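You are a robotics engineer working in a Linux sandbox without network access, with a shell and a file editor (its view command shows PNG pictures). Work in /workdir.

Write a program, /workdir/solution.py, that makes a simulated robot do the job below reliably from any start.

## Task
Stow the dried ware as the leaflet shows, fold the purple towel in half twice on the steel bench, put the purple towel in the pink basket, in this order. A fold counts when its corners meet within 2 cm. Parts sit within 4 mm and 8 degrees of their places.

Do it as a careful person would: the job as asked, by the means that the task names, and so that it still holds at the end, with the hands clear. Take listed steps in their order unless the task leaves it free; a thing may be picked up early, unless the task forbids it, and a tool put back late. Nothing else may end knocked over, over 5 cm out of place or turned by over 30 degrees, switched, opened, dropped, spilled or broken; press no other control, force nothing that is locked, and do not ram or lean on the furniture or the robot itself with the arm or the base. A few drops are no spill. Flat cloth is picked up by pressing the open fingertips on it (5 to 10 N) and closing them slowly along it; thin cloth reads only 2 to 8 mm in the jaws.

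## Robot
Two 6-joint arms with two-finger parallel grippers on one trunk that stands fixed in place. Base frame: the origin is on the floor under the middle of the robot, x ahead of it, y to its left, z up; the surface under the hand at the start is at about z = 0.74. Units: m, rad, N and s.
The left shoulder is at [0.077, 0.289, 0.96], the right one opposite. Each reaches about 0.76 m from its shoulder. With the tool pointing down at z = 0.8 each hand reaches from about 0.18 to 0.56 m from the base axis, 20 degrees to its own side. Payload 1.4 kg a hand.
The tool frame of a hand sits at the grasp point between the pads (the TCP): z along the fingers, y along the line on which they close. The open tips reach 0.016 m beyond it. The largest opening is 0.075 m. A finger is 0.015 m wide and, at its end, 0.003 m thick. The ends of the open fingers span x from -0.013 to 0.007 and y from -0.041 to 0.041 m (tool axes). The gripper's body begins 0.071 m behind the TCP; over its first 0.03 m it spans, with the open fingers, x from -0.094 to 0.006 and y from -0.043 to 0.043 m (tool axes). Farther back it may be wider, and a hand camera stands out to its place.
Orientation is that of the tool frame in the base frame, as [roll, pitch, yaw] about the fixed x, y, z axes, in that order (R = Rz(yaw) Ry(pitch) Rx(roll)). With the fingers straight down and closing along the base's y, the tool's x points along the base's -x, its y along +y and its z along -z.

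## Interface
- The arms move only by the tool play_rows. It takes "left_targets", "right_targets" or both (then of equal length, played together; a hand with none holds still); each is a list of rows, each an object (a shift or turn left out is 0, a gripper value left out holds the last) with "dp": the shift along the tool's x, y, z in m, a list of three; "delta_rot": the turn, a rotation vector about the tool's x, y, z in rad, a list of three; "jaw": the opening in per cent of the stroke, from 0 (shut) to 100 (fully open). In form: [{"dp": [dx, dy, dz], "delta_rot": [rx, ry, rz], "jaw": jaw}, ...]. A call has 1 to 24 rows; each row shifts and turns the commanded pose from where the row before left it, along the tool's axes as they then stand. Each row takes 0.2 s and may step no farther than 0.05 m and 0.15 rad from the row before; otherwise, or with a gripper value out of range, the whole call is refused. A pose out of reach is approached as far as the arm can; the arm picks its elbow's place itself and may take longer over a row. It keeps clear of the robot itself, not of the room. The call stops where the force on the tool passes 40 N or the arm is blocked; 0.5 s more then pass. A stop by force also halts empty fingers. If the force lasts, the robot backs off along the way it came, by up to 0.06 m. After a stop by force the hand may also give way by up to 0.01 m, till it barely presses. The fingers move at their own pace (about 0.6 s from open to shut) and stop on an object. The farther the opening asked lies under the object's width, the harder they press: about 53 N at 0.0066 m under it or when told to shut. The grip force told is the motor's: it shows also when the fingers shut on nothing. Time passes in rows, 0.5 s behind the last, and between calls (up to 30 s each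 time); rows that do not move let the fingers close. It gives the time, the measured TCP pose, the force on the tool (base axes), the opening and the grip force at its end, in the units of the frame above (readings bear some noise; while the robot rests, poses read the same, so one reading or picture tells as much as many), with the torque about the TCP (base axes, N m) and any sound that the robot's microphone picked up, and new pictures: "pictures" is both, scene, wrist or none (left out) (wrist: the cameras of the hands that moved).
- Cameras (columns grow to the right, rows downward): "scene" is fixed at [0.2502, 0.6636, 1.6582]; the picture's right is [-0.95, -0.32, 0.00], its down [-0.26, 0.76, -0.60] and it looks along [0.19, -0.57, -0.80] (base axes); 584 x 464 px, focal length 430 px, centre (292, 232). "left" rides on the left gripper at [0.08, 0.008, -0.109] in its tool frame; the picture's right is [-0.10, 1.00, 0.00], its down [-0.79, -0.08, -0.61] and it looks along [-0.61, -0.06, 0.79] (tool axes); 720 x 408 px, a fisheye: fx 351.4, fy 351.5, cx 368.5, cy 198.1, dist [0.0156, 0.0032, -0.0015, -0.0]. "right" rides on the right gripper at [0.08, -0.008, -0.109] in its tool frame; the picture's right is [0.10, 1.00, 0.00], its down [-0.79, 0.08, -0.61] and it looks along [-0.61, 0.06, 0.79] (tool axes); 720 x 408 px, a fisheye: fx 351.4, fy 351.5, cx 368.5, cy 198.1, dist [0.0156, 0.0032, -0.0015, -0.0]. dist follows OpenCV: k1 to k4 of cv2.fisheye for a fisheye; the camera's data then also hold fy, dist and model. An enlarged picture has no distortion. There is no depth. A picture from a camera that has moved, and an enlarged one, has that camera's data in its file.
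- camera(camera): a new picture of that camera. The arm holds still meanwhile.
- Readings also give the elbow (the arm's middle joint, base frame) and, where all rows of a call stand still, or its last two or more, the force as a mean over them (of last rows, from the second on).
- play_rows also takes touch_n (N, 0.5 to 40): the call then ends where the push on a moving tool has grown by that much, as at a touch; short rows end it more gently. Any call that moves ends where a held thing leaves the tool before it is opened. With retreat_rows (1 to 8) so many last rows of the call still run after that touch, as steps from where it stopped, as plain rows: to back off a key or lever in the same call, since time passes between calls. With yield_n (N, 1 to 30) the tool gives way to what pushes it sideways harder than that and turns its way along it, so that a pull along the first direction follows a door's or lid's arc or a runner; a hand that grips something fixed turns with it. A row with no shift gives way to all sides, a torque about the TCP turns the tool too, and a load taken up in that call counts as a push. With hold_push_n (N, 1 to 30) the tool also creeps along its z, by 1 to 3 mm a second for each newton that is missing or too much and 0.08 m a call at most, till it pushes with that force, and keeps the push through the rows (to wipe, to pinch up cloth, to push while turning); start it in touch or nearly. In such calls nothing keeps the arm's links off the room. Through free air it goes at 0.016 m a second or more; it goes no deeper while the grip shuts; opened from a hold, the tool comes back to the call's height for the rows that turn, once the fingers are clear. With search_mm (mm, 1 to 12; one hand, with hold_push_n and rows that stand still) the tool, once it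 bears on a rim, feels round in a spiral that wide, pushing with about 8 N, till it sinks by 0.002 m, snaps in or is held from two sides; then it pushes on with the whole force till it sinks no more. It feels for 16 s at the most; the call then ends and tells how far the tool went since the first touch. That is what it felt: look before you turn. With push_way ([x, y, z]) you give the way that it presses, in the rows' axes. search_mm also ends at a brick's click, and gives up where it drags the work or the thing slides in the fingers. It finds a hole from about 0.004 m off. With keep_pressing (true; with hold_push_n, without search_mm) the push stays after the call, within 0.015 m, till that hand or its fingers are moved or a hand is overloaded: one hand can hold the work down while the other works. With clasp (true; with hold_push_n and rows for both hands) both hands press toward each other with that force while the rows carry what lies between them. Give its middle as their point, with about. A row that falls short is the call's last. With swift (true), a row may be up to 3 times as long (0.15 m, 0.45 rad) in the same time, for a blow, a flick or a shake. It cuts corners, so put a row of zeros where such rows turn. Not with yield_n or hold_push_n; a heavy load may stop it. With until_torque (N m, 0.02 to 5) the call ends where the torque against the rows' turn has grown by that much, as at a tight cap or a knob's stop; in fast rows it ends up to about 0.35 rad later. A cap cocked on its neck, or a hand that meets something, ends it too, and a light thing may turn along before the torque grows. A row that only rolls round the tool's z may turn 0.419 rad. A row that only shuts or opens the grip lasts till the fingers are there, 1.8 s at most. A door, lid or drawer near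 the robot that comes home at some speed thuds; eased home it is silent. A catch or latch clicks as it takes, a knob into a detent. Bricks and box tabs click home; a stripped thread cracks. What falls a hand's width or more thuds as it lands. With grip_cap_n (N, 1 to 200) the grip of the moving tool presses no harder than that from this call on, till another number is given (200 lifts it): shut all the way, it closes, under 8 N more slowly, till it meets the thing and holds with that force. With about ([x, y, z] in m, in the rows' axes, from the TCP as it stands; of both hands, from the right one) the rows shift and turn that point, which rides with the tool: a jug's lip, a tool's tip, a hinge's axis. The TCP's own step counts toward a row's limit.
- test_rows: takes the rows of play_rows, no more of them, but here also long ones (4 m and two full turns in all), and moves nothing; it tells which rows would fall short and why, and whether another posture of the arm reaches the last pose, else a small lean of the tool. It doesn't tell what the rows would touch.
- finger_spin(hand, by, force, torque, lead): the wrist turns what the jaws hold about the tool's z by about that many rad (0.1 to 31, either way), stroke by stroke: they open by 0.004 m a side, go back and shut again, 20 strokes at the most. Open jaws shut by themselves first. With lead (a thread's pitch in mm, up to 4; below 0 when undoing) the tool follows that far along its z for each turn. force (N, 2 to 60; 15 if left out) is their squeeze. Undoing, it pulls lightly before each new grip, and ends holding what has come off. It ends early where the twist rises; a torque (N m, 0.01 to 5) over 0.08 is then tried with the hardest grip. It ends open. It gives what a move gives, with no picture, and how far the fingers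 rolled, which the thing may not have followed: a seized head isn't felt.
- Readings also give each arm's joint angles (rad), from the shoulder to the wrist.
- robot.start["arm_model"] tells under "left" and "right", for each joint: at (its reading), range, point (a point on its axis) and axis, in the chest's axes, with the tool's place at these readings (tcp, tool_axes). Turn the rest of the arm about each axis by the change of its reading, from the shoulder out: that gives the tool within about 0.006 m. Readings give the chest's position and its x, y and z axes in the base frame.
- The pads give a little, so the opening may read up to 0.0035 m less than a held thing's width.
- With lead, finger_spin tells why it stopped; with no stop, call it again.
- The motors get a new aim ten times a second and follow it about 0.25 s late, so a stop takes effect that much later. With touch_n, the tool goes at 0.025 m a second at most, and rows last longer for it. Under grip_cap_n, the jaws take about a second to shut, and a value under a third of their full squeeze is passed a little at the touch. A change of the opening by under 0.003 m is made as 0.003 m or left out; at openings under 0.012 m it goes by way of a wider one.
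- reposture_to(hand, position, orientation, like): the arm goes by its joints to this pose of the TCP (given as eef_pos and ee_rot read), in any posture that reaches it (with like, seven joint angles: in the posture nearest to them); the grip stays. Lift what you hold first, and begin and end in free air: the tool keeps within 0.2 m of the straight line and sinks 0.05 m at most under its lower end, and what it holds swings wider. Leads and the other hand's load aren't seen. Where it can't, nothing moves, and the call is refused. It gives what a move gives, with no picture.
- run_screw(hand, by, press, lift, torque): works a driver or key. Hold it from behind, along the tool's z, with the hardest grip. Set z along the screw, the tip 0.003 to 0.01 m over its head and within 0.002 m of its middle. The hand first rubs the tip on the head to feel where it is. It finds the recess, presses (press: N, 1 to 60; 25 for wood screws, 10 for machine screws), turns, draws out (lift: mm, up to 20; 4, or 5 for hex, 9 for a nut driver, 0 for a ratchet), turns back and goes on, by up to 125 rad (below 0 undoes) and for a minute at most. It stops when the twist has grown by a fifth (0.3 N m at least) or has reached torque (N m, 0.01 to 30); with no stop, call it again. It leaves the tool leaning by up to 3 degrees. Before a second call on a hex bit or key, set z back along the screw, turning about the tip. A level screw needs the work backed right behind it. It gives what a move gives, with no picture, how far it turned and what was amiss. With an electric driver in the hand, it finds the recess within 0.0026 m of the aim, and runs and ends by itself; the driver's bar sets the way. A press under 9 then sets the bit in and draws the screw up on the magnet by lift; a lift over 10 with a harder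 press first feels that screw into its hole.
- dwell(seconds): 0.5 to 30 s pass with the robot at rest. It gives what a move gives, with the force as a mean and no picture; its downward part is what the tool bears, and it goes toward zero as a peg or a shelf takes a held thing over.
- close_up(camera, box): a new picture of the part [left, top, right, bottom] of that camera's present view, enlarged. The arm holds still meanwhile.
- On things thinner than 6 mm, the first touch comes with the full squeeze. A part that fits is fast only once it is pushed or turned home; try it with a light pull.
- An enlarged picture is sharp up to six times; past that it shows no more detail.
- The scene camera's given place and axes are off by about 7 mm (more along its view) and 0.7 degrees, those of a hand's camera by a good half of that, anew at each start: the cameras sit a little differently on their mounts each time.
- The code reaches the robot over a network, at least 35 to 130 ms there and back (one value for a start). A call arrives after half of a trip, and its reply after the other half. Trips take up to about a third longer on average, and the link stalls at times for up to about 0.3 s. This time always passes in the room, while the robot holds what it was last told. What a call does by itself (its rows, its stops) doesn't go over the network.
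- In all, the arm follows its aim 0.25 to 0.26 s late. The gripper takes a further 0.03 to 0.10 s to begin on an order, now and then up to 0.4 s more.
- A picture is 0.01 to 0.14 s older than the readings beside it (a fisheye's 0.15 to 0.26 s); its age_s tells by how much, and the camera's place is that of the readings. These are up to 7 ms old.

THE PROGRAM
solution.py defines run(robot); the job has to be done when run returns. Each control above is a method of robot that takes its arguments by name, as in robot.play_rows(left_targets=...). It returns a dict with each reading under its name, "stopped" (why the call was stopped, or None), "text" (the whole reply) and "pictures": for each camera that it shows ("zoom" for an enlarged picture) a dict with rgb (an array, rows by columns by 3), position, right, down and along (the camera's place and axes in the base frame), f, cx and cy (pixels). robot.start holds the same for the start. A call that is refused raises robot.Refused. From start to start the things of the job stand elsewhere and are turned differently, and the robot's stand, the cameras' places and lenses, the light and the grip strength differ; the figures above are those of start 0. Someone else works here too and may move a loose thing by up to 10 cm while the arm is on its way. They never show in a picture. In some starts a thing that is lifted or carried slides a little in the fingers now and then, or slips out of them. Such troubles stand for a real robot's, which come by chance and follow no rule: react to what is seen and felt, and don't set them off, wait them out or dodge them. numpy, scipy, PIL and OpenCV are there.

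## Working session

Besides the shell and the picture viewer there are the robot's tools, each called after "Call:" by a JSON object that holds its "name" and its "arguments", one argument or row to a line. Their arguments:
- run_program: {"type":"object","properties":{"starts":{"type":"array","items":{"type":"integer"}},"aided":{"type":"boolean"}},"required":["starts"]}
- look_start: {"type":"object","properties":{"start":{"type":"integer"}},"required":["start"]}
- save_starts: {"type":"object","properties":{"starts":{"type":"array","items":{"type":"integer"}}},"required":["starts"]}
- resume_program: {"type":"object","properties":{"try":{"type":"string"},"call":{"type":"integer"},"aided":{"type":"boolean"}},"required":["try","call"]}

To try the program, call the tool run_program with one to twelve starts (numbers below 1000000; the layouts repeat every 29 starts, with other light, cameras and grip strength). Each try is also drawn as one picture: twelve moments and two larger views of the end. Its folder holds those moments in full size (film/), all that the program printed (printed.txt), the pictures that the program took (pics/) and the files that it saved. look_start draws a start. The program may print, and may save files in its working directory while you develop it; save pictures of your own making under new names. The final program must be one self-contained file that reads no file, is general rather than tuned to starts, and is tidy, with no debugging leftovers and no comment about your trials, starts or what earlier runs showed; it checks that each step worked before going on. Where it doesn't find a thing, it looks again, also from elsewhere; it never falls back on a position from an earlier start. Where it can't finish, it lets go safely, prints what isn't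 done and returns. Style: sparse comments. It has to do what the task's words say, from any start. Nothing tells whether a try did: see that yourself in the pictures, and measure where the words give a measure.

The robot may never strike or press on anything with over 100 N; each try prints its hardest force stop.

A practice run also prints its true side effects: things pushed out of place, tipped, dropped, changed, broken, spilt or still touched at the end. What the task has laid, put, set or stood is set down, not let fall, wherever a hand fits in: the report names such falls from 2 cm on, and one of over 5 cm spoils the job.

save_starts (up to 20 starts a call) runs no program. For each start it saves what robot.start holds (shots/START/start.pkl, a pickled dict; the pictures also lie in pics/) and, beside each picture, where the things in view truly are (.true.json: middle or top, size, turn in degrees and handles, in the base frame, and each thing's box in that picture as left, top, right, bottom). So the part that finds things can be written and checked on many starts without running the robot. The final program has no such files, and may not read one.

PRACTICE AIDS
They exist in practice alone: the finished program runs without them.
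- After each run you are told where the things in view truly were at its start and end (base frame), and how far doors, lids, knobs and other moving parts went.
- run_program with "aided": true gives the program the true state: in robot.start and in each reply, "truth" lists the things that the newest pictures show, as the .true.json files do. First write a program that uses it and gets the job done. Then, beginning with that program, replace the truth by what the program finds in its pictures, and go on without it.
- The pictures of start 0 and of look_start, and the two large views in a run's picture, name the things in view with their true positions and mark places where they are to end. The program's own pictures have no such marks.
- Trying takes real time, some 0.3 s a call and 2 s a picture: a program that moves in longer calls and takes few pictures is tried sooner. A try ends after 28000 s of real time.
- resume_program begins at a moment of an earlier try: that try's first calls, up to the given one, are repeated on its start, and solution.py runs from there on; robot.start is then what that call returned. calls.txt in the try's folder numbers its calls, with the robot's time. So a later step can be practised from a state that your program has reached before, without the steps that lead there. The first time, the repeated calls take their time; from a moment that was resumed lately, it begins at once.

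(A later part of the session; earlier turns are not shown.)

```bash
cd /workdir; cat src/d_room.py src/g_towel.py src/dev.py
```

```text
WARE = {BOWL: BOWLS, LARGE_BASIN: 1, SMALL_BASIN: 1}
SURE = {BOWL: 0.62, SMALL_BASIN: 0.42, LARGE_BASIN: 0.42}
CLEAR = {BOWL: 0.47, SMALL_BASIN: 0.21, LARGE_BASIN: 0.21, LADLE: 0.25}
STANDING, ASKEW = vec(0.004, 0.004, 0.001, 0.015, 0.015, 1e-5), vec(0.004, 0.004, 0.005, 0.08, 0.08, 1e-5)


def hand_points(p, R, gap):
    """Points on a hand's outside: those of the fingers, and those of its body and camera."""
    finger = np.array([[0, 3, 16], [6, 7, -12], [-22, 5, -12], [8, 17, -40], [-38, 12, -40], [8, 24, -68], [-50, 22, -68]]) * 1e-3
    body = [(x, y, z) for x in (0.006, -0.045, -0.094) for y in (-0.05, 0, 0.05) for z in (-0.07, -0.11)]
    body += [(x, y, z) for x in (0.05, 0.098) for y in (-0.024, 0.024) for z in (-0.095, -0.135)]
    body += [(x, y, z) for x in (-0.005, -0.085) for y in (-0.04, 0.04) for z in (-0.17, -0.24)]
    fingers = np.concatenate([(finger + vec(0, gap / 2, 0)) * (1, s, 1) for s in (1, -1)])
    return p + fingers @ R.T, p + np.array(body) @ R.T


class Room:
    """What the cameras have shown: things that stand still serve as landmarks for the arms' calibration."""

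    def __init__(self, body):
        self.body, self.robot = body, body.robot
        self.views, self.things = [], []
        self.fixed, self.stand, self.left_bound = 0, None, np.inf
        self.cloth = np.zeros((0, 2))

    def all_of(self, kind):
        return [t for t in self.things if t.kind is kind]

    def snap(self, arm):
        return View(self.robot.camera(camera=arm.side)["pictures"][arm.side], arm)

    def mark(self, view, reach, others=()):
        others = [*self.things, *others]
        for thing in self.things:
            view.marks.pop(thing, None)
            if thing.landmark and np.linalg.norm(thing.p - view.p) < 0.8:
                marks, count = view.trace(thing, reach, others)
                close = (np.abs(view.misfit(thing, marks)[0]) < 0.5 * reach).sum()
                if close >= max(8, 0.45 * count):
                    view.marks[thing] = marks

    def take_in(self, view, doubt=0.02, others=()):
        """Adds a picture: finds where it was taken from, and improves the calibration by it."""
        view.align([t for t in self.things if t.landmark and np.linalg.norm(t.p - view.p) < 0.8], [*self.things, *others], doubt)
        self.mark(view, 3, others)
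        for old in self.views[:-3] if self.fixed else ():
            old.shed()
        self.views = self.views[:self.fixed] + self.views[self.fixed:][-30:] + [view]
        adjust(self.views, (30, 10, 3, 1) if doubt > 0.03 else (6, 2))
        self.mark(view, 2, others)
        adjust(self.views, (1,))
        view.arm.slack = view.x
        return view

    def look(self, arm, others=()):
        return self.take_in(self.snap(arm), others=others)

    def locate(self, view, kind, around, span=0.14):
        """A vessel that is not on the list, at or near a place, as this picture shows it; or None."""
        seen = Thing(kind, around, spread=STANDING)
        if view.polish(seen, self.things) > CLEAR[kind] and seen.tilt < 3.5 and self.free(seen.p, 0.09):
            return seen
        for _, guess in view.spot(kind, at(around, BENCH + 0.01), span, LOOSE, self.things, heights=(0.01, 0.01), most=5):
            seen = Thing(kind, guess.p, guess.R, ASKEW)
            if self.free(seen.p, 0.09) and view.polish(seen, self.things) > CLEAR[kind]:
                return seen
        return None

    def ground(self, p, radius):
        """The height of the flat support under a disc; None if the disc lies over an edge or the towel."""
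        if len(self.cloth) and np.linalg.norm(self.cloth - p[:2], axis=1).min() < radius + 0.015:
            return None
        plates = [(t, vec(0, 0, 0), vec(0.17, 0.16), TRAY_FLOOR) for t in self.all_of(TRAY)]
        for thing, middle, half, z in [*plates, (self.stand, vec(0, -0.1245, 0), vec(0.098, 0.2225), BENCH + 0.005)]:
            beyond = (np.abs((p - thing.p) @ thing.R - middle)[:2] - half).max()
            if beyond < radius + 0.004:
                return z if beyond < -radius - 0.012 else None
        return BENCH

    def clearance(self, points, skip=()):
        """About how far the nearest of these points stays from the bench and what stands on it."""
        gaps = [points[:, 2] - BENCH - 0.008, np.maximum(points[:, 0] - 0.11, np.abs(points[:, 1]) - 0.24),
                self.left_bound - points[:, 1]]
        for thing in self.things:
            if thing.kind.radius and thing not in skip:
                gaps.append(np.maximum(np.linalg.norm((points - thing.p)[:, :2], axis=1) - thing.kind.radius,
                                       points[:, 2] - thing.p[2] - thing.kind.height))
        local = (points - self.stand.p) @ self.stand.R
        for a, b in (*POSTS, RAIL, *PEGS):
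            t = ((local - a) @ (b - a) / ((b - a) @ (b - a))).clip(0, 1)
            gaps.append(np.linalg.norm(local - a - t[:, None] * (b - a), axis=1) - 0.015)
        return np.min(gaps)

    def find_fingers(self, view):
        """The fingers' outline tells how the camera sits on its mount."""
        arm, fingers = view.arm, Thing(FINGERS, np.zeros(3))
        fingers.outline = finger_outline(view.gap)
        if not any(v.arm is arm for v in self.views):
            trials = grid(*[(0.0135, 0.0015)] * 3)
            arm.x[11:14] -= trials[view.votes(fingers, trials, 2).argmax(), :3] @ view.hand[1]
            view.update()
        view.marks[fingers] = view.trace(fingers, 3)[0]
        view.mask()

    def explore(self, view):
        """Takes in a picture of an arm that is not calibrated yet, and the bowls that it shows."""
        count = sum(v.arm is view.arm and len(v.marks) > 1 for v in self.views)
        self.find_fingers(view)
        if count:
            self.take_in(view, (0.08, 0.06, 0.045)[min(count, 3) - 1])
        else:
            self.views.append(view)
        if len(self.all_of(BOWL)) < BOWLS or not count:
            for share, seen in view.spot(BOWL, at(view.p + 0.25 * view.R[:, 2], TRAY_FLOOR), 0.35, LOOSE, self.things,
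                                         step=0.008, heights=(0.02, 0.02)):
                seen = Thing(BOWL, seen.p, seen.R, ASKEW)
                if (share > 0.7 and np.linalg.norm(seen.p - view.p) < 0.5 and self.free(seen.p, 0.11)
                        and view.polish(seen, self.things) > CLEAR[BOWL]):
                    marks = view.trace(seen, 2, self.things)[0]
                    self.things.append(Thing(BOWL, at(seen.p, TRAY_FLOOR)))
                    view.marks[self.things[-1]] = marks
            adjust(self.views, (30, 10, 3, 1))
        view.maps = {}
        return [t for t in view.marks if t.kind is BOWL]

    def free(self, places, room):
        out = np.ones(np.shape(places)[:-1], bool)
        for thing in self.things:
            if thing.kind.discs:
                out &= np.linalg.norm((places - thing.p)[..., :2], axis=-1) > room
        return out

    def vote(self, views, kind, around, span, step=0.006, turns=None, R=None, room=0.0):
        """The best place for a thing by several pictures, fitted to them; with its agreement."""
        thing = Thing(kind, at(around, kind.foot), R, ROUND if turns is None else ON_BENCH)
        trials = grid((span[0], step), (span[1], step), None, None, None, turns)
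        trials = trials[self.free(thing.p + trials[:, :3], room)]
        places, score = thing.p + trials[:, :3], np.zeros(len(trials))
        for view in views:
            near = np.linalg.norm(places - view.p, axis=1) < 0.6
            near &= view.sees(view.project(places), -1000 * np.abs(kind.outline[:, :2]).max())
            if near.any():
                score[near] += np.maximum(view.votes(thing, trials[near], 4, 32) - 0.25, 0)
        best = 0.0, np.zeros(6)
        for _ in range(3):
            thing.x = thing.mean = trials[score.argmax()]
            score[np.linalg.norm(trials[:, :2] - thing.x[:2], axis=1) < 2.5 * step] = 0
            best = max(best, (self.refit(views, thing), thing.x), key=lambda f: f[0])
        share, thing.x = best
        thing.mean = thing.x * (1, 1, 0, 0, 0, 1)
        return thing, share

    def refit(self, views, thing, reaches=(10, 6, 3, 2)):
        """Fits one thing to several pictures; gives the share of its visible outline that agrees."""
        views = [v for v in views if np.linalg.norm(thing.p - v.p) < 0.6]
        for reach in reaches:
            traced = [(v, v.trace(thing, reach, self.things)[0]) for v in views]
            for _ in range(2):
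                sums = [v.normal_equations(thing, marks, 0.6 * reach) for v, marks in traced]
                A, b = sum(s[0] for s in sums) + np.zeros((6, 6)), sum(s[1] for s in sums) + np.zeros(6)
                T = thing.twists * thing.spread
                thing.x = thing.x - thing.spread * np.linalg.solve(
                    T.T @ A @ T + np.eye(6), T.T @ b + (thing.x - thing.mean) / thing.spread)
        return self.agreement(views, thing)

    def agreement(self, views, thing):
        shares = np.array([v.agreement(thing, self.things) for v in views if np.linalg.norm(thing.p - v.p) < 0.6] + [(0, 0.1)])
        return shares[:, 0] @ shares[:, 1] / max(shares[:, 1].sum(), 0.6)

    def forget(self, thing):
        self.things.remove(thing)
        for view in self.views:
            view.marks.pop(thing, None)

    def take_stock(self):
        """Drops what was wrongly taken for a bowl, and seeks missing ware in the pictures so far."""
        for bowl in self.all_of(BOWL):
            if self.agreement(self.views, bowl) < 0.45:
                self.forget(bowl)
        for kind, count in WARE.items():
            while len(self.all_of(kind)) < count and self.seek(kind, (0.4, -0.1), (0.26, 0.66), SURE[kind], room=0.115):
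                pass
        return all(len(self.all_of(kind)) >= count for kind, count in WARE.items())

    def settle(self):
        for reach in (3, 2):
            for view in self.views:
                self.mark(view, reach)
            adjust(self.views, (reach / 2,) * 2)

    def vantage(self, arm, target, R, distance=0.3, above=20):
        """A hand's pose from which its camera sees the target just over the fingertips."""
        ray = vec(-np.sin(np.radians(38 - above)), 0, np.cos(np.radians(38 - above)))
        return target - R @ (arm.mount[0] + distance * ray), R

    def seek(self, kind, around, span, least, views=None, **search):
        """Adds a thing if the pictures so far show it clearly."""
        thing, share = self.vote(views or self.views, kind, around, span, **search)
        if share < least:
            return None
        self.things.append(thing)
        self.settle()
        return thing

    def ware_middle(self, arm):
        places = [t.p for t in self.things if t.kind.discs and t.p[1] * arm.sign > 0]
        return at(np.mean(places, axis=0), BENCH + 0.04) if places else None

    def tour(self, poses):
        self.body.move({arm: [pose] for arm, pose in poses.items()}, rest=3, jaw=OPEN)
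        for arm in poses:
            self.explore(self.snap(arm))

    def survey(self):
        """Finds the ware, the trays and the stand, and calibrates both arms on them."""
        left, right = arms = self.body.arms
        for places in (((0.25, 0.24), (0.22, -0.46)), ((0.3, 0.33), (0.2, -0.58)), ((0.3, 0.15), (0.3, -0.35))):
            poses = {arm: (at(p, 0.98), tool()) for arm, p in zip(arms, places) if self.ware_middle(arm) is None}
            if poses:
                self.tour(poses)
        if any(self.ware_middle(arm) is None for arm in arms):
            raise GiveUp("no bowls were found")
        for tilt, roll, distance in ((22, -75, 0.29), (8, 35, 0.33), (20, -20, 0.3)):
            middles = {arm: self.ware_middle(arm) for arm in arms}
            self.tour({arm: self.vantage(arm, p, tool(arm.azimuth(p), tilt, roll * arm.sign), distance)
                       for arm, p in middles.items()})
            self.take_stock()
        for arm in arms:
            self.seek(TRAY, self.ware_middle(arm), (0.12, 0.12), 0.6, [v for v in self.views if v.arm is arm],
                      step=0.008, turns=(0.2, 0.05))
        middle = (self.ware_middle(left)[1] + self.ware_middle(right)[1]) / 2
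        self.tour({arm: (vec(0.37, middle + 0.17 * arm.sign, 0.96), tool(-20 * arm.sign, 15)) for arm in arms})
        ring, share = self.vote(self.views[-4:], RING, (0.6, middle), (0.15, 0.3), room=0.12)
        if share < 0.5:
            raise GiveUp("the stand was not found")
        self.stand = self.seek(STAND, ring.p, (0.003, 0.003), 0.3, step=0.003, turns=(0.3, 0.01))
        self.fixed = len(self.views)
        self.left_bound = max(t.p[1] for t in self.all_of(BOWL)) + 0.095
        cloth = np.concatenate([v.on_level(np.argwhere(purple(v.rgb)[::4, ::4])[:, ::-1] * 4, BENCH + 0.01)[:, :2]
                                for v in self.views[-2:]])
        self.cloth = cloth[np.linalg.norm(cloth - np.median(cloth, axis=0), axis=1) < 0.22] if len(cloth) else cloth


SIDE = 0.275
# A pinch takes the cloth this far from its side edge; the outer finger stands off the cloth.
MARGIN, OFF_EDGE = 0.012, 0.005
AHEAD, ASIDE = vec(1, 0, 0), vec(0, 1, 0)


def tips(p, R):
    """The hand's pose that has the lower edge of the fingertips at p."""
    return p - R @ vec(np.clip(-0.025 * R[2, 0], -0.004, 0.004), 0, TIP), R


def trunk_gap(p, R):
    return hand_points(p, R, 0.03)[1][:, 0].min() - 0.185


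class Pinch:
    """A way to take cloth: the fingertips' middle, the hand's heading and lean, and the gap that it closes from."""

    def __init__(self, arm, p, facing, lean, gap, cost):
        self.arm, self.p, self.facing, self.lean, self.gap = arm, p, facing, lean, gap
        self.R = tool(facing, lean)
        spare = arm.spare(*self.pose())
        self.cost = cost + max(0, 0.3 - spare) - 20 * min(0, trunk_gap(*self.pose())) + 9 * (spare < 0.08)

    def pose(self, height=0.0):
        return tips(self.p + height * UP, self.R)


class Cloth(Job):
    """Pinching, carrying and letting go of cloth."""

    def pinches(self, arm, corner, inward, along, gap, turns=(0,), lean=12):
        """Pinches at a corner whose edges run inward and along; they close inward, or turned toward along."""
        out = []
        for angle in turns:
            way = unit(inward * np.cos(np.radians(angle)) + along * np.sin(np.radians(angle)))
            p = at(corner, BENCH + 0.002) + MARGIN * (inward + along) + (gap / 2 - OFF_EDGE - MARGIN) * way
            out += [Pinch(arm, p, bearing(way) + side, lean + more, gap, abs(angle) / 90 + abs(more) / 50)
                    for side in (90, -90) for more in (0, 10, 20, -10, -20, -30, -40) if -35 < lean + more < 45]
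        return sorted([pinch for pinch in out if pinch.cost < 3], key=lambda pinch: pinch.cost)

    def choose(self, *options):
        """The best pinches, one of each list, that the arms can take together."""
        for choice in sorted(product(*options), key=lambda c: sum(pinch.cost for pinch in c))[:40]:
            if self.body.can({c.arm: [c.pose(0.06), c.pose(), (c.pose()[0] - 0.012 * AHEAD - 0.006 * c.arm.sign * ASIDE, None)]
                              for c in choice}):
                log('   chose', [(round(wrap(c.facing)), c.lean, round(float(c.cost), 2)) for c in choice])
                return choice
        raise Again("there is no pinch for it")

    def pinch(self, choice, thick=0.0):
        """Presses the open fingertips on the cloth, closes them slowly and lifts a little."""
        body, arms = self.body, [c.arm for c in choice]
        body.move({c.arm: [c.pose(0.06), c.pose(0.012 + thick)] for c in choice}, jaw=choice[0].gap, rest=1)
        for c in choice:
            body.trim(c.arm, *c.pose(0.012 + thick), 0.0015, 1)
        body.move({arm: [(arm.goal()[0] - (0.012 + thick) * UP, None)] for arm in arms}, step=0.005)
        body.play({arm: [{}] * 3 for arm in arms}, hold_push_n=6)
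        for _ in range(4):
            with suppress(Again):
                body.grip(arms, 0, int(max(arm.gap for arm in arms) / 0.004) + 1, hold_push_n=6)
                break
        body.move({arm: [(arm.p + 0.01 * UP, None), (arm.p + 0.03 * UP, None)] for arm in arms}, step=0.01, jaw=0, rest=2)
        log('   pinched', [arm.gap for arm in arms])
        self.check_hold(arms)

    def check_hold(self, arms):
        if min(arm.gap for arm in arms) < 0.0008:
            raise Again("the cloth is not in the fingers")

    def held_at(self, arm, p, R):
        """The pose with the fingertips at p, leaned no more than reach and trunk need."""
        pose = next((pose for tilt in range(0, 41, 4) if trunk_gap(*(pose := tips(p, about(ASIDE, tilt) @ R))) > 0), tips(p, R))
        for _ in range(2):
            pose = tips(p, arm.leaned(*pose, 0.07)[1])
        return pose

    def carry(self, paths, **options):
        """paths: {arm: [(fingertips' place, axes), ...]}."""
        paths = {arm: [self.held_at(arm, *pose) for pose in path] for arm, path in paths.items()}
        log('   can', self.body.can(paths))
        self.body.move(paths, **{"step": 0.02, **options})
        self.check_hold(paths)
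        return {arm: path[-1] for arm, path in paths.items()}

    def let_go(self, arms, way, sweep=0.012, gap=0.03):
        """Opens, and leaves along the way that the held edge should fall."""
        self.body.grip(arms, gap, 3)
        self.body.move({arm: [(arm.goal()[0] + sweep * way + 0.003 * UP, None), (arm.goal()[0] + (sweep + 0.008) * way + 0.04 * UP, None)]
                        for arm in arms}, step=0.01)

import pickle, os, time
np.set_printoptions(precision=4,suppress=True,linewidth=200)
LOGF=open('log.txt','w')
def log(*a):
    print(*a,file=LOGF,flush=True)
def state(b,tag='',arms=None):
    for a in arms or b.arms:
        p,R=a.pose; g=a.goal()
        log('%6.1f'%b.reply['time_s'],tag,a.side[0],p,'err',np.round((p-g[0])*1000,1),np.round(np.degrees(turn_of(R@g[1].T)),1),'F',a.force,'gap',a.gap,b.reply[a.side+'_grip_force'],b.reply['stopped'] or '')
def things(rep,name): return [t for t in rep.get('truth',[]) if name in t['name']]
class Tape:
    "records every call, so that a run can be replayed offline"
    def __init__(s,robot): s.r=robot; s.start=robot.start; s.calls=[]; s.Refused=robot.Refused; s.truth={}
    def __getattr__(s,name):
        def f(**k):
            r=getattr(s.r,name)(**k); s.calls.append((name,k,dict(r,pictures={c:dict(p,rgb=None) for c,p in r.get('pictures',{}).items()}))); s.last=r
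            if r.get('stopped'): log('   STOP',name,r['stopped'])
            return r
        return f
    def save(s): pickle.dump((s.start,s.calls),open('tape.pkl','wb'))
def szoom(robot,P,w):
    c=Camera(robot.start['pictures']['scene'])
    u,v=c.project(P); w=w*c.f[0]/np.linalg.norm(P-c.p); h=w*464/584
    u=np.clip(u,w/2,584-w/2); v=np.clip(v,h/2,464-h/2)
    return robot.close_up(camera='scene',box=[int(u-w/2),int(v-h/2),int(u+w/2),int(v+h/2)])
def wzoom(room,view,P,w):
    u,v=view.project(P); h=min(w,400); u=np.clip(u,w/2,720-w/2); v=np.clip(v,h/2,408-h/2)
    return View(room.robot.close_up(camera=view.arm.side,box=[int(u-w/2),int(v-h/2),int(u+w/2),int(v+h/2)])['pictures']['zoom'],view.arm)
def report(room):
    for a in room.body.arms:
        log(a.side,'off',np.degrees(a.x[:6]).round(2),'foot',(a.x[6:9]*1e3).round(1),np.degrees(a.x[9:11]).round(2),'mount',(a.x[11:14]*1e3).round(1),np.degrees(a.x[14:17]).round(2),'sag',np.degrees(a.x[17:]).round(2))
    log(' '.join(v.arm.side[0]+':'+''.join(t.kind.name[0] for t in v.marks) for v in room.views))
    log([(t.kind.name,*np.round(t.p[:2]*1e3).astype(int).tolist()) for t in room.things])
STANDXY=[]
def tr(rep,kind,near):
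    for t in things(rep,'stand'): STANDXY[:]=[vec(*t['centre'][:2],.74)+(0,.1247,0)]
    T=things(rep,{'bowl':'bowl','small basin':'small nest','large basin':'large nest'}[kind.name])
    if T and STANDXY:
        T=sorted(T,key=lambda t:np.linalg.norm(vec(*t['centre'])-near-(0,0,.2)) if dist(t['centre'],near)<.12 else 9)[:1]
        log('   TRUE',[(np.round((vec(*t['centre'])-STANDXY[0])*1e3,1).tolist(),t['tilt']) for t in T])

def tru(rep,last=2):
    for t in things(rep,'stand'): STANDXY[:]=[vec(*t['centre'][:2],.74)+(0,.1247,0)]
    T=[t for t in rep.get('truth',[]) if ('bowl' in t['name'] or 'basin' in t['name']) and STANDXY and dist(t['centre'],STANDXY[0])<.03]
    T.sort(key=lambda t:t['centre'][2]+(-.02 if 'large' in t['name'] else -.01 if 'small' in t['name'] else 0))
    return ' '.join('%s(%.0f %.0f %.0f|%d)'%(t['name'][0].upper(),*((vec(*t['centre'])-STANDXY[0])*1e3-(0,0,t['size'][2]*500)),t['tilt']) for t in T[-last:])
def checkpoint(name,robot,obj):
    room=obj if isinstance(obj,Room) else obj.room; r=room.robot
    room.robot=room.body.robot=room.body.left.robot=room.body.right.robot=None
    for v in room.views: v.shed()
    import types,sys
    class P(pickle.Pickler):
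        def persistent_id(s,o):
            if isinstance(o,(type,Kind)):
                for k,v in G.items():
                    if v is o: return k
    P(open(name+'.ck','wb')).dump(obj); log('checkpoint',name,len(robot.calls))
    room.robot=room.body.robot=room.body.left.robot=room.body.right.robot=r
def restore(path,robot):
    class U(pickle.Unpickler):
        def persistent_load(s,k): return G[k]
    obj=U(open(path,'rb')).load(); room=obj if isinstance(obj,Room) else obj.room
    room.robot=room.body.robot=room.body.left.robot=room.body.right.robot=robot
    return obj
G=globals()
def lnear(rep,p):
    T=things(rep,'ladle'); return min(T,key=lambda t:np.linalg.norm(vec(*t['centre'])-p)) if T else None
def ltru(rep,p):
    t=lnear(rep,p); return t and '(%.0f %.0f %.0f) yaw %d tilt %d'%(*(vec(*t['centre'])*1e3),t['yaw'],t['tilt'])
LCENTRE=vec(.09,0,.009)
def lerr(rep,l):
    t=lnear(rep,l.point(*LCENTRE))
    return t and 'err%s yaw %d/%d tilt %d/%.0f'%(((l.point(*LCENTRE)-t['centre'])*1e3).round(0),t['yaw'],bearing(l.R[:,0]),t['tilt'],np.degrees(np.arccos((l.R@CUP_AXES)[2,2])))
def htru(rep):
    for t in things(rep,'stand'): STANDXY[:]=[vec(*t['centre'][:2],.74)+(0,.1247,0)]
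    return ' '.join('(%.0f %.0f %.0f|%d,%d)'%(*((vec(*t['centre'])-STANDXY[0])*1e3),t['yaw'],t['tilt']) for t in things(rep,'ladle') if t['centre'][2]>.82)
def variant(tag):
    i=0
    while True:
        try: os.mkdir('/workdir/var/%s_%d'%(tag,i)); return i
        except FileExistsError: i+=1
def towel(rep,room):
    for t in things(rep,'stand'): STANDXY[:]=[vec(*t['centre'][:2],.74)+(0,.1242,0)]
    T=things(rep,'towel')
    if T: return np.array(T[0]['own_corners'])+at(room.stand.p-STANDXY[0],0),T[0]
    return None,None
def tlog(tag,rep,room):
    c,t=towel(rep,room)
    log('%6.1f'%room.body.reply['time_s'],tag,t and ' | '.join('%.0f %.0f %.0f'%tuple((p-(0,0,.74))*1e3) for p in c)+' open %.2f top %.0f'%(t['lies_open'],(t['top_z']-.74)*1e3),'gap',*['%.1f'%(a.gap*1e3) for a in room.body.arms]); return c
def resumed(robot,path):
    room=restore(path,robot); b=room.body; b.take(robot.start)
    for a in b.arms: a.aim=a.read_pose()
    STANDXY[:]=[room.sxy]; return room
def tipzoom(room,arm,w=260,name=None):
    cam=Camera(dict(rgb=np.zeros((408,720,3)),f=351.4,cx=360,cy=204,dist=[.0156,.0032,-.0015,0]),*arm.camera_in_hand()); u,v=cam.project(vec(0,0,.012))
    return room.robot.close_up(camera=arm.side,box=[int(u-w/2),int(max(0,v-w/2)),int(u+w/2),int(max(0,v-w/2)+w)])
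```

```bash
cd /workdir; cat src/e_ware.py
```

```text
# For a pinch on the rim: its radius and height, the slope of the wall, how deep the tips go, and the mass.
PINCH = {BOWL: (0.0595, 0.053, 22, 0.009, 0.2),
         SMALL_BASIN: (0.0745, 0.05, 42, 0.02, 0.1),
         LARGE_BASIN: (0.0885, 0.056, 42, 0.024, 0.15)}
ORDER = [LARGE_BASIN, SMALL_BASIN] + [BOWL] * BOWLS
SEATS = 0.008, 0.012, 0.016
BOWL_STEP = 0.0105
# Radius and height of the rim's inner edge, and of its outer one.
RIMS = {BOWL: ((0.0575, 0.052), (0.061, 0.052)),
        SMALL_BASIN: ((0.0675, 0.0475), (0.079, 0.049)),
        LARGE_BASIN: ((0.0815, 0.053), (0.093, 0.0546))}
# How far a vessel, and a ladle, may have moved in the fingers: from the usual to a bad slide.
SLIPS = (((0.0015, 0.0012, 0.0015, 0.04, 0.04, 0.02), (0.003, 0.0015, 0.004, 0.12, 0.15, 0.03), (0.005, 0.002, 0.006, 0.12, 0.4, 0.05)),
         ((0.002, 0.0006, 0.0007, 0.03, 0.04, 0.01), (0.006, 0.001, 0.002, 0.08, 0.15, 0.03), (0.012, 0.001, 0.003, 0.15, 0.4, 0.05)))
AJAR, FORK = 0.032, 0.056
TRIES = 5


def upright(axis):
    """The least turn that makes an axis vertical."""
    return turn(unit(np.cross(axis, UP)) * np.arccos(np.clip(axis[2], -1, 1)))


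def limited(v, most):
    return v * min(1, most / (np.linalg.norm(v) + 1e-12))


def pinch_pose(thing, azimuth, side, lean):
    """The hand's pose for a pinch on the rim of a vessel."""
    radius, height, slope, depth, _ = PINCH[thing.kind]
    square = tool(azimuth + 180, slope, 90 * side)
    R = square @ about((0, 1, 0), lean)
    p = radius * heading(azimuth) + height * UP + depth * square[:, 2] - TIP * R[:, 2] + 0.003 * R[:, 0]
    tipped = upright(thing.R[:, 2]).T if thing.tilt > 2 else np.eye(3)
    return thing.p + tipped @ p, tipped @ R


class Job:
    """What the steps share: the robot, the room and ways through it."""

    def __init__(self, room):
        self.room, self.body = room, room.body

    def other(self, arm):
        return self.body.left if arm is self.body.right else self.body.right

    def nearest_arm(self, p):
        return min(self.body.arms, key=lambda arm: dist(arm.foot, p))

    def travel(self, arm, p, R, over=0.9, **options):
        """Goes up, across and down to a pose."""
        start, R0 = arm.goal()
        path = [(at(start, over), R0)] if start[2] < over - 0.01 and dist(start, p) > 0.03 else []
        if p[2] < over - 0.01 and dist(start, p) > 0.03:
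            path.append((at(p, over), R))
        self.body.move({arm: [*path, (p, R)]}, **options)

    def park(self, arm, **options):
        if dist(arm.p, (0.26, 0.33 * arm.sign)) > 0.02:
            self.travel(arm, vec(0.26, 0.33 * arm.sign, 0.97), tool(), 0.95, **options)

    def withdraw(self, arm):
        """Lets go where the hand is, and backs out along the fingers."""
        arm.burden, arm.aim = 0, arm.read_pose()
        with suppress(Again):
            self.body.grip([arm], min(arm.gap + 0.012, OPEN))
        for way in (-0.04 * arm.R[:, 2], 0.04 * UP):
            with suppress(Again):
                self.body.shift(arm, way, step=0.012)

    def in_hand(self, arm, view, held):
        """The held thing (kind, place and axes in the hand), measured anew."""
        (p, R), (kind, offset, axes) = view.hand, held
        fits = []
        for spread, first in zip(SLIPS[kind is LADLE], (2500, 12000, 30000)):
            thing = Thing(kind, p + R @ offset, R @ axes, vec(*spread), (p + 0.01 * R[:, 2], R))
            fits.append((view.polish(thing, first=first) - 0.01 * len(fits), thing))
            if fits[-1][0] > CLEAR[kind] + 0.1 * (kind is LADLE):
                break
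        clear, thing = max(fits, key=lambda f: f[0])
        log('   in hand', np.round([f[0] for f in fits], 2), (thing.x[:3] * 1e3).round(1), np.degrees(thing.x[3:]).round(1), 'tilt %.1f' % thing.tilt, arm.gap)
        if arm.gap < 0.0012 or clear < 0.6 * CLEAR[kind]:
            raise Again("it is not in the hand")
        return kind, R.T @ (thing.p - p), R.T @ thing.R

    def carried(self, arm, held):
        p, R = arm.pose
        return Thing(held[0], p + R @ held[1], R @ held[2])

    def view_of(self, arm, target, aside=0, distance=0.27):
        """Takes the hand's camera to a place from which it sees a target."""
        self.park(self.other(arm))
        for tilt in range(10, 71, 10):
            p, R = self.room.vantage(arm, target, tool(arm.azimuth(target) + aside, tilt), distance)
            if self.ease(arm, p, R, OPEN) < 1:
                self.travel(arm, p, R, 0.93, jaw=OPEN, rest=3)
                return self.room.look(arm)
        return None

    def ease(self, arm, p, R, gap, skip=(), back=0.0, spare=0.06):
        """How well a pose suits: 0 is best, above 1 it cannot be taken."""
        reach = min(arm.spare(p, R), arm.spare(p + back * UP, R))
        if reach < spare:
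            return 9.0
        fingers, body = hand_points(p, R, gap)
        room = min(self.room.clearance(fingers, skip), self.room.clearance(body) - 0.004)
        inner = dist(p - 0.2 * R[:, 2], arm.foot)
        if room < 0.002 or inner < 0.13:
            return 9.0
        return 0.35 * max(0, 1 - reach / 0.3) + 0.4 * max(0, 1 - room / 0.015) + 0.2 * max(0, 1 - inner / 0.2)


class Stacking(Job):
    """Nests the basins and bowls on the stand's ring."""

    def __init__(self, room):
        super().__init__(room)
        self.stack = []
        self.last_seen = room.stand.p

    def seat(self):
        """Where the foot of the next vessel belongs."""
        axis, level = self.room.stand.p, len(self.stack)
        if level < 3:
            return at(axis, BENCH + SEATS[level])
        top = self.stack[-1].p
        z = 0.7 * top[2] + 0.3 * (BENCH + SEATS[2] + BOWL_STEP * (level - 3))
        return at(top + limited(at(axis - top, 0), 0.0015), z + BOWL_STEP)

    def hover(self):
        return max([BENCH + 0.04] + [t.p[2] + t.kind.height for t in self.stack]) + 0.012

    def plan(self, arm, thing, seat):
        """The pinch that suits both the vessel's place and its seat; None if there is none."""
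        seated, home, plans = Thing(thing.kind, seat), arm.azimuth(seat) + 180, []
        for side in (1, -1):
            for lean in (0, -12, -24, -36, -45):
                there = min(self.ease(arm, *pinch_pose(seated, home + a, side, lean), 0.02, self.stack,
                                      self.hover() - seat[2], 0.12) for a in range(-90, 91, 10))
                if there < 1:
                    here, azimuth = min((self.ease(arm, *pinch_pose(thing, a, side, lean), AJAR, [thing], 0.07), a)
                                        for a in range(0, 360, 10))
                    plans.append((here + there + abs(lean) / 100, azimuth, side, lean))
        return min(plans)[1:] if plans and min(plans)[0] < 5 else None

    def spare_places(self, kind, near):
        """Free flat places for a vessel between the robot and the stand, the nearest first."""
        room, places = self.room, []
        for x in np.arange(0.27, room.stand.p[0] - 0.04, 0.02):
            for y in np.arange(-0.5, 0.3, 0.02) + room.stand.p[1]:
                z = room.ground(vec(x, y, 0), kind.discs[-1][0])
                if z and all(dist((x, y), t.p) > t.kind.radius + kind.radius + 0.02 for t in room.things if t.kind.discs):
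                    places.append(vec(x, y, z))
        return sorted(places, key=lambda p: dist(p, near))

    def route(self, thing):
        """The arm that takes a vessel, and where to: its seat or, if that is too far, within the other arm's reach."""
        arm, seat = self.nearest_arm(thing.p), self.seat()
        for hand in (arm, self.other(arm)):
            if self.plan(hand, thing, seat):
                return hand, seat, True
        for place in self.spare_places(thing.kind, self.other(arm).foot)[:120:4]:
            if self.plan(arm, thing, place) and self.plan(self.other(arm), Thing(thing.kind, place), seat):
                return arm, place, False
        raise GiveUp(f"a {thing.kind.name} is out of reach")

    def relocate(self, view, thing):
        """Replaces a listed vessel by what this picture shows of it."""
        self.room.forget(thing)
        self.last_seen = thing.p
        seen = self.room.locate(view, thing.kind, thing.p)
        if seen is None:
            raise Again("it is not where it was")
        self.room.things.append(seen)
        log('   moved %.1f tilt %.1f' % (1e3 * dist(seen.p, thing.p), seen.tilt))
        return seen

    def pick(self, arm, thing, seat):
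        body, room = self.body, self.room
        for _ in range(4):
            pinch = self.plan(arm, thing, seat)
            log('plan', thing.kind.name, arm.side, pinch, body.reply['time_s'])
            if pinch is None:
                raise Again("there is no pinch for it")
            p, R = pinch_pose(thing, *pinch)
            self.travel(arm, p - 0.035 * R[:, 2] + 0.025 * UP, R, 0.88, jaw=AJAR, rest=3)
            before, thing = thing, self.relocate(room.look(arm), thing)
            if dist(before.p, thing.p) < 0.012:
                break
        p, R = pinch_pose(thing, *pinch)
        body.go(arm, p - 0.02 * R[:, 2], R, step=0.02, rest=3)
        before, thing = thing, self.relocate(room.snap(arm), thing)
        if dist(before.p, thing.p) > 0.006:
            raise Again("it was moved")
        p, R = pinch_pose(thing, *pinch)
        body.trim(arm, p - 0.02 * R[:, 2], R, 0.002, 1)
        body.shift(arm, 0.02 * R[:, 2], step=0.008, rest=1)
        body.trim(arm, p, R, 0.001, 2)
        log('   miss', (R.T @ (arm.p - p) * 1e3).round(1))
        p, R = arm.pose
        room.forget(thing)
        body.grip([arm], 0.012, 2)
        body.grip([arm], 0)
        arm.burden = PINCH[thing.kind][4]
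        body.shift(arm, 0.015 * UP, step=0.008, rest=3)
        return self.in_hand(arm, room.snap(arm), (thing.kind, R.T @ (thing.p - p), R.T @ thing.R))

    def holding(self, arm, held, centre, spin=0.0, R=None):
        """The hand's pose that holds the vessel upright at a place."""
        R = arm.R if R is None else R
        R = about(UP, spin) @ upright(R @ held[2][:, 2]) @ R
        return centre - R @ held[1], R

    def best_spin(self, arm, held, seat, high):
        cost, spin = min((self.ease(arm, *self.holding(arm, held, seat, s), 0.02, self.stack, high - seat[2], 0.02)
                          + abs(s) / 2000, s) for s in range(-180, 180, 4))
        if cost > 5:
            raise Again("it sits badly in the hand")
        return spin

    def carry(self, arm, held, seat, high):
        """Brings a vessel over its seat, as low as the things on the way allow."""
        low = BENCH + 0.072
        first = self.holding(arm, held, at(self.carried(arm, held).p, low))
        last = self.holding(arm, held, at(seat, high), self.best_spin(arm, held, seat, high))
        before = last[0] - 0.1 * heading(arm.azimuth(seat)) * (high > low), last[1]
        middle = arm.midway(first, before)
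        middle = self.holding(arm, held, at(middle[0] + middle[1] @ held[1], max(high, low)), R=middle[1])
        self.body.move({arm: [first, middle, before, last]}, step=0.03, angle=0.1, rest=3)
        return self.in_hand(arm, self.room.look(arm, [self.carried(arm, held)]), held)

    def set_down(self, arm, held, seat, nested):
        """Lets a vessel go just above its seat, where the outer finger is still clear of the rim below."""
        body, room, kind = self.body, self.room, held[0]
        away = unit(at(seat - arm.p, 0))
        tight = nested and kind is SMALL_BASIN
        seat = seat + (0.002 * UP + 0.0055 * away if tight else 0.003 * UP if nested and kind is BOWL else 0.0015 * UP)
        p, R = self.holding(arm, held, seat + 0.007 * UP)
        body.trim(arm, at(p, arm.p[2]), R, 0.002, 1)
        body.shift(arm, (p[2] - arm.p[2]) * UP, step=0.012, rest=1)
        body.trim(arm, p, R, 0.001, 2)
        held = self.in_hand(arm, room.snap(arm), held)
        body.trim(arm, *self.holding(arm, held, seat), 0.001, 3)
        log('   near ', ((self.carried(arm, held).p - at(room.stand.p, BENCH)) * 1e3).round(1), arm.force, tru(body.reply))
        body.shift(arm, -0.002 * away, jaw=arm.gap + (0.0055 if tight else 0.012), rest=1)
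        log('   open ', ((self.carried(arm, held).p - at(room.stand.p, BENCH)) * 1e3).round(1), arm.force, tru(body.reply))
        arm.burden = 0
        body.shift(arm, -(PINCH[kind][3] + 0.012) * arm.R[:, 2] - 0.005 * away * tight, step=0.006)
        log('   back ', 'away', away[:2].round(2), arm.force, tru(body.reply))
        body.shift(arm, 0.035 * UP - 0.005 * arm.R[:, 2], jaw=AJAR, rest=3)

    def measure(self, arm, kind, around, view=None):
        """The vessel that lies at a place in the stack, or None."""
        thing = Thing(kind, around, spread=vec(0.004, 0.004, 0.002, 0.03, 0.03, 1e-5) if kind is BOWL else STANDING)
        view = view or self.room.look(arm, [thing])
        clear = view.polish(thing)
        log('   measure %.2f' % clear, ((thing.p - at(self.room.stand.p, BENCH)) * 1e3).round(1), 'tilt %.1f' % thing.tilt, tru(self.body.robot.last, 3), ''.join(t.kind.name[0] for t in view.marks))
        thing.landmark = False
        return thing if clear > 0.8 * CLEAR[kind] else None

    def look_at_ring(self, arm, tilt=24, roll=90):
        ring = self.room.stand.p
        self.park(self.other(arm))
        p = at(ring - 0.085 * heading(arm.azimuth(ring)), max(0.87, self.hover() + 0.045))
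        self.travel(arm, *arm.leaned(p, tool(arm.azimuth(ring), tilt, roll), 0.1), jaw=AJAR, rest=3)
        return self.room.look(arm)

    def remeasure(self, arm):
        top = self.stack[-1]
        for hand in (arm, self.other(arm)):
            seen = self.measure(hand, top.kind, top.p, self.look_at_ring(hand))
            if seen:
                self.stack[-1] = self.room.things[self.room.things.index(top)] = seen
                return
        raise Again("the top of the stack is not seen")

    def nudge_pose(self, centre, kind, azimuth, tilt, pull):
        """The pose in which both open fingers just touch a vessel's near rim, from inside or outside."""
        radius, height = RIMS[kind][not pull]
        x, y, z = (0.0064, 0.0041, 0.002) if pull else (-0.008, 0, 0.013)
        R = tool(azimuth, tilt)
        return centre + height * UP - np.sqrt(radius ** 2 - (FORK / 2 + y) ** 2) * heading(azimuth) - R @ vec(x, 0, z), R

    def centre(self):
        """Moves the top vessel to the middle: the two fingers, like a fork, pull or push its near rim."""
        body, top = self.body, self.stack[-1]
        goal, ways = at(self.room.stand.p, top.p[2]), []
        off = top.p - goal
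        for arm in body.arms:
            for pull in (True,) if len(self.stack) in (2, 3) else (True, False):
                for aside in range(-45, 46, 15):
                    azimuth = arm.azimuth(goal) + aside
                    poses = [self.nudge_pose(goal, top.kind, azimuth, tilt, pull) for tilt in range(28, 46, 3)]
                    pose = next((pose for pose in poses if arm.spare(pose[0] + 0.012 * heading(azimuth) + 0.02 * UP, pose[1]) > 0.08), None)
                    back = heading(azimuth) * (1 if pull else -1)
                    if pose and self.ease(arm, *pose, FORK, self.stack) < 1:
                        ways.append((unit(off) @ back - abs(aside) / 400 + 0.1 * (dist(arm.p, goal) < 0.25), arm, pose, back))
        score, arm, (p, R), back = max(ways, key=lambda w: w[0], default=(0, None, (0, 0), 0))
        if score < 0.4:
            return False
        log('   nudge', arm.side, back.round(2), np.degrees(np.arccos(-R[2, 2])).round())
        self.park(self.other(arm))
        start = p + off + 0.004 * back
        self.travel(arm, start + 0.025 * UP, R, max(0.9, self.hover() + 0.03), jaw=FORK, rest=3)
        self.room.look(arm)
        body.go(arm, start, R, step=0.01, rest=1)
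        body.trim(arm, start, R, 0.001, 2)
        body.shift(arm, p - start, step=0.002, rest=1)
        body.trim(arm, p, R, 0.0007, 2)
        log('   nudged', ((arm.p - p) * 1e3).round(1), arm.force, tru(body.reply))
        body.move({arm: [(p + 0.006 * back + 0.003 * UP, R), (p + 0.008 * back + 0.03 * UP, R)]}, step=0.008)
        self.remeasure(arm)
        return True

    def learn_ring(self):
        """Looks at the empty ring from the postures in which the hands will work there."""
        left, right = self.body.arms
        for arm, tilt, roll in ((left, 24, -90), (left, 24, 90), (right, 24, -90), (right, 42, 90)):
            self.look_at_ring(arm, tilt, roll)
        self.room.fixed = len(self.room.views)

    def add(self, thing):
        self.stack.append(thing)
        self.room.things.append(thing)

    def seek(self, kind):
        """Looks for a vessel that is not where it should be: on the stack, where it was last, then everywhere."""
        room, seat = self.room, self.seat()
        if dist(self.last_seen, seat) < 0.15:
            arm = self.nearest_arm(seat)
            seen = self.measure(arm, kind, seat, self.look_at_ring(arm))
            if seen and seen.p[2] > seat[2] - 0.005 and seen.tilt < 12:
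                return self.add(seen)
        sweep = [vec(x, y + room.stand.p[1], BENCH) for x in (0.3, 0.52) for y in (-0.55, -0.3, -0.05, 0.2)]
        sweep.sort(key=lambda p: dist(p, self.last_seen))
        for place, aside in [(self.last_seen, 0), (self.last_seen, 40), *[(p, 0) for p in sweep]]:
            view = self.view_of(self.nearest_arm(place), at(place, BENCH + 0.04), aside)
            if view and (seen := room.locate(view, kind, at(place, BENCH), 0.25)):
                log('   found', seen.p, seen.tilt)
                return room.things.append(seen)
        raise GiveUp(f"a {kind.name} was not found")

    def loose(self, kind):
        return [t for t in self.room.all_of(kind) if t not in self.stack]

    def put_back(self, arm):
        """After a mishap: lowers what may still be in the fingers till it stands, and lets go."""
        self.last_seen = at(arm.p, BENCH) if arm.burden else self.last_seen
        if arm.burden and arm.gap > 0.0012:
            with suppress(Again):
                self.body.shift(arm, (BENCH + 0.045 - arm.p[2]) * UP, step=0.005, touch_n=8)
        self.withdraw(arm)

    def take_one(self, kind):
        """One attempt to bring a vessel of this kind to the stack, or nearer to it."""
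        room = self.room
        if len(self.loose(kind)) < ORDER[len(self.stack):].count(kind):
            return self.seek(kind)
        thing = min(self.loose(kind), key=lambda t: dist(t.p, room.stand.p))
        arm, seat, nested = self.route(thing)
        self.park(self.other(arm))
        try:
            held = self.pick(arm, thing, seat)
            held = self.carry(arm, held, seat, self.hover() if nested else BENCH + 0.072)
            self.set_down(arm, held, seat, nested)
        except Again:
            self.put_back(arm)
            raise
        self.last_seen = seat
        if nested:
            seen = self.measure(arm, kind, seat)
            if seen and seen.p[2] > seat[2] - 0.005:
                self.add(seen)
        elif seen := room.locate(room.look(arm), kind, seat):
            room.things.append(seen)

    def is_true(self, within):
        return dist(self.stack[-1].p, self.room.stand.p) < within

    def run(self):
        self.learn_ring()
        for level, kind in enumerate(ORDER):
            nudges = 0
            for _ in range(3 * TRIES):
                try:
                    if len(self.stack) == level:
                        self.take_one(kind)
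                        continue
                    nudges += 1
                    if nudges > 3 or self.is_true(0.0016 + 0.0004 * nudges + 0.0006 * (level > 3)) or not self.centre():
                        break
                except Again as why:
                    log('   AGAIN', why)
                    for arm in self.body.arms:
                        if arm.p[2] < 0.87:
                            self.withdraw(arm)
            if len(self.stack) == level:
                raise GiveUp(f"a {kind.name} could not be stacked")
```

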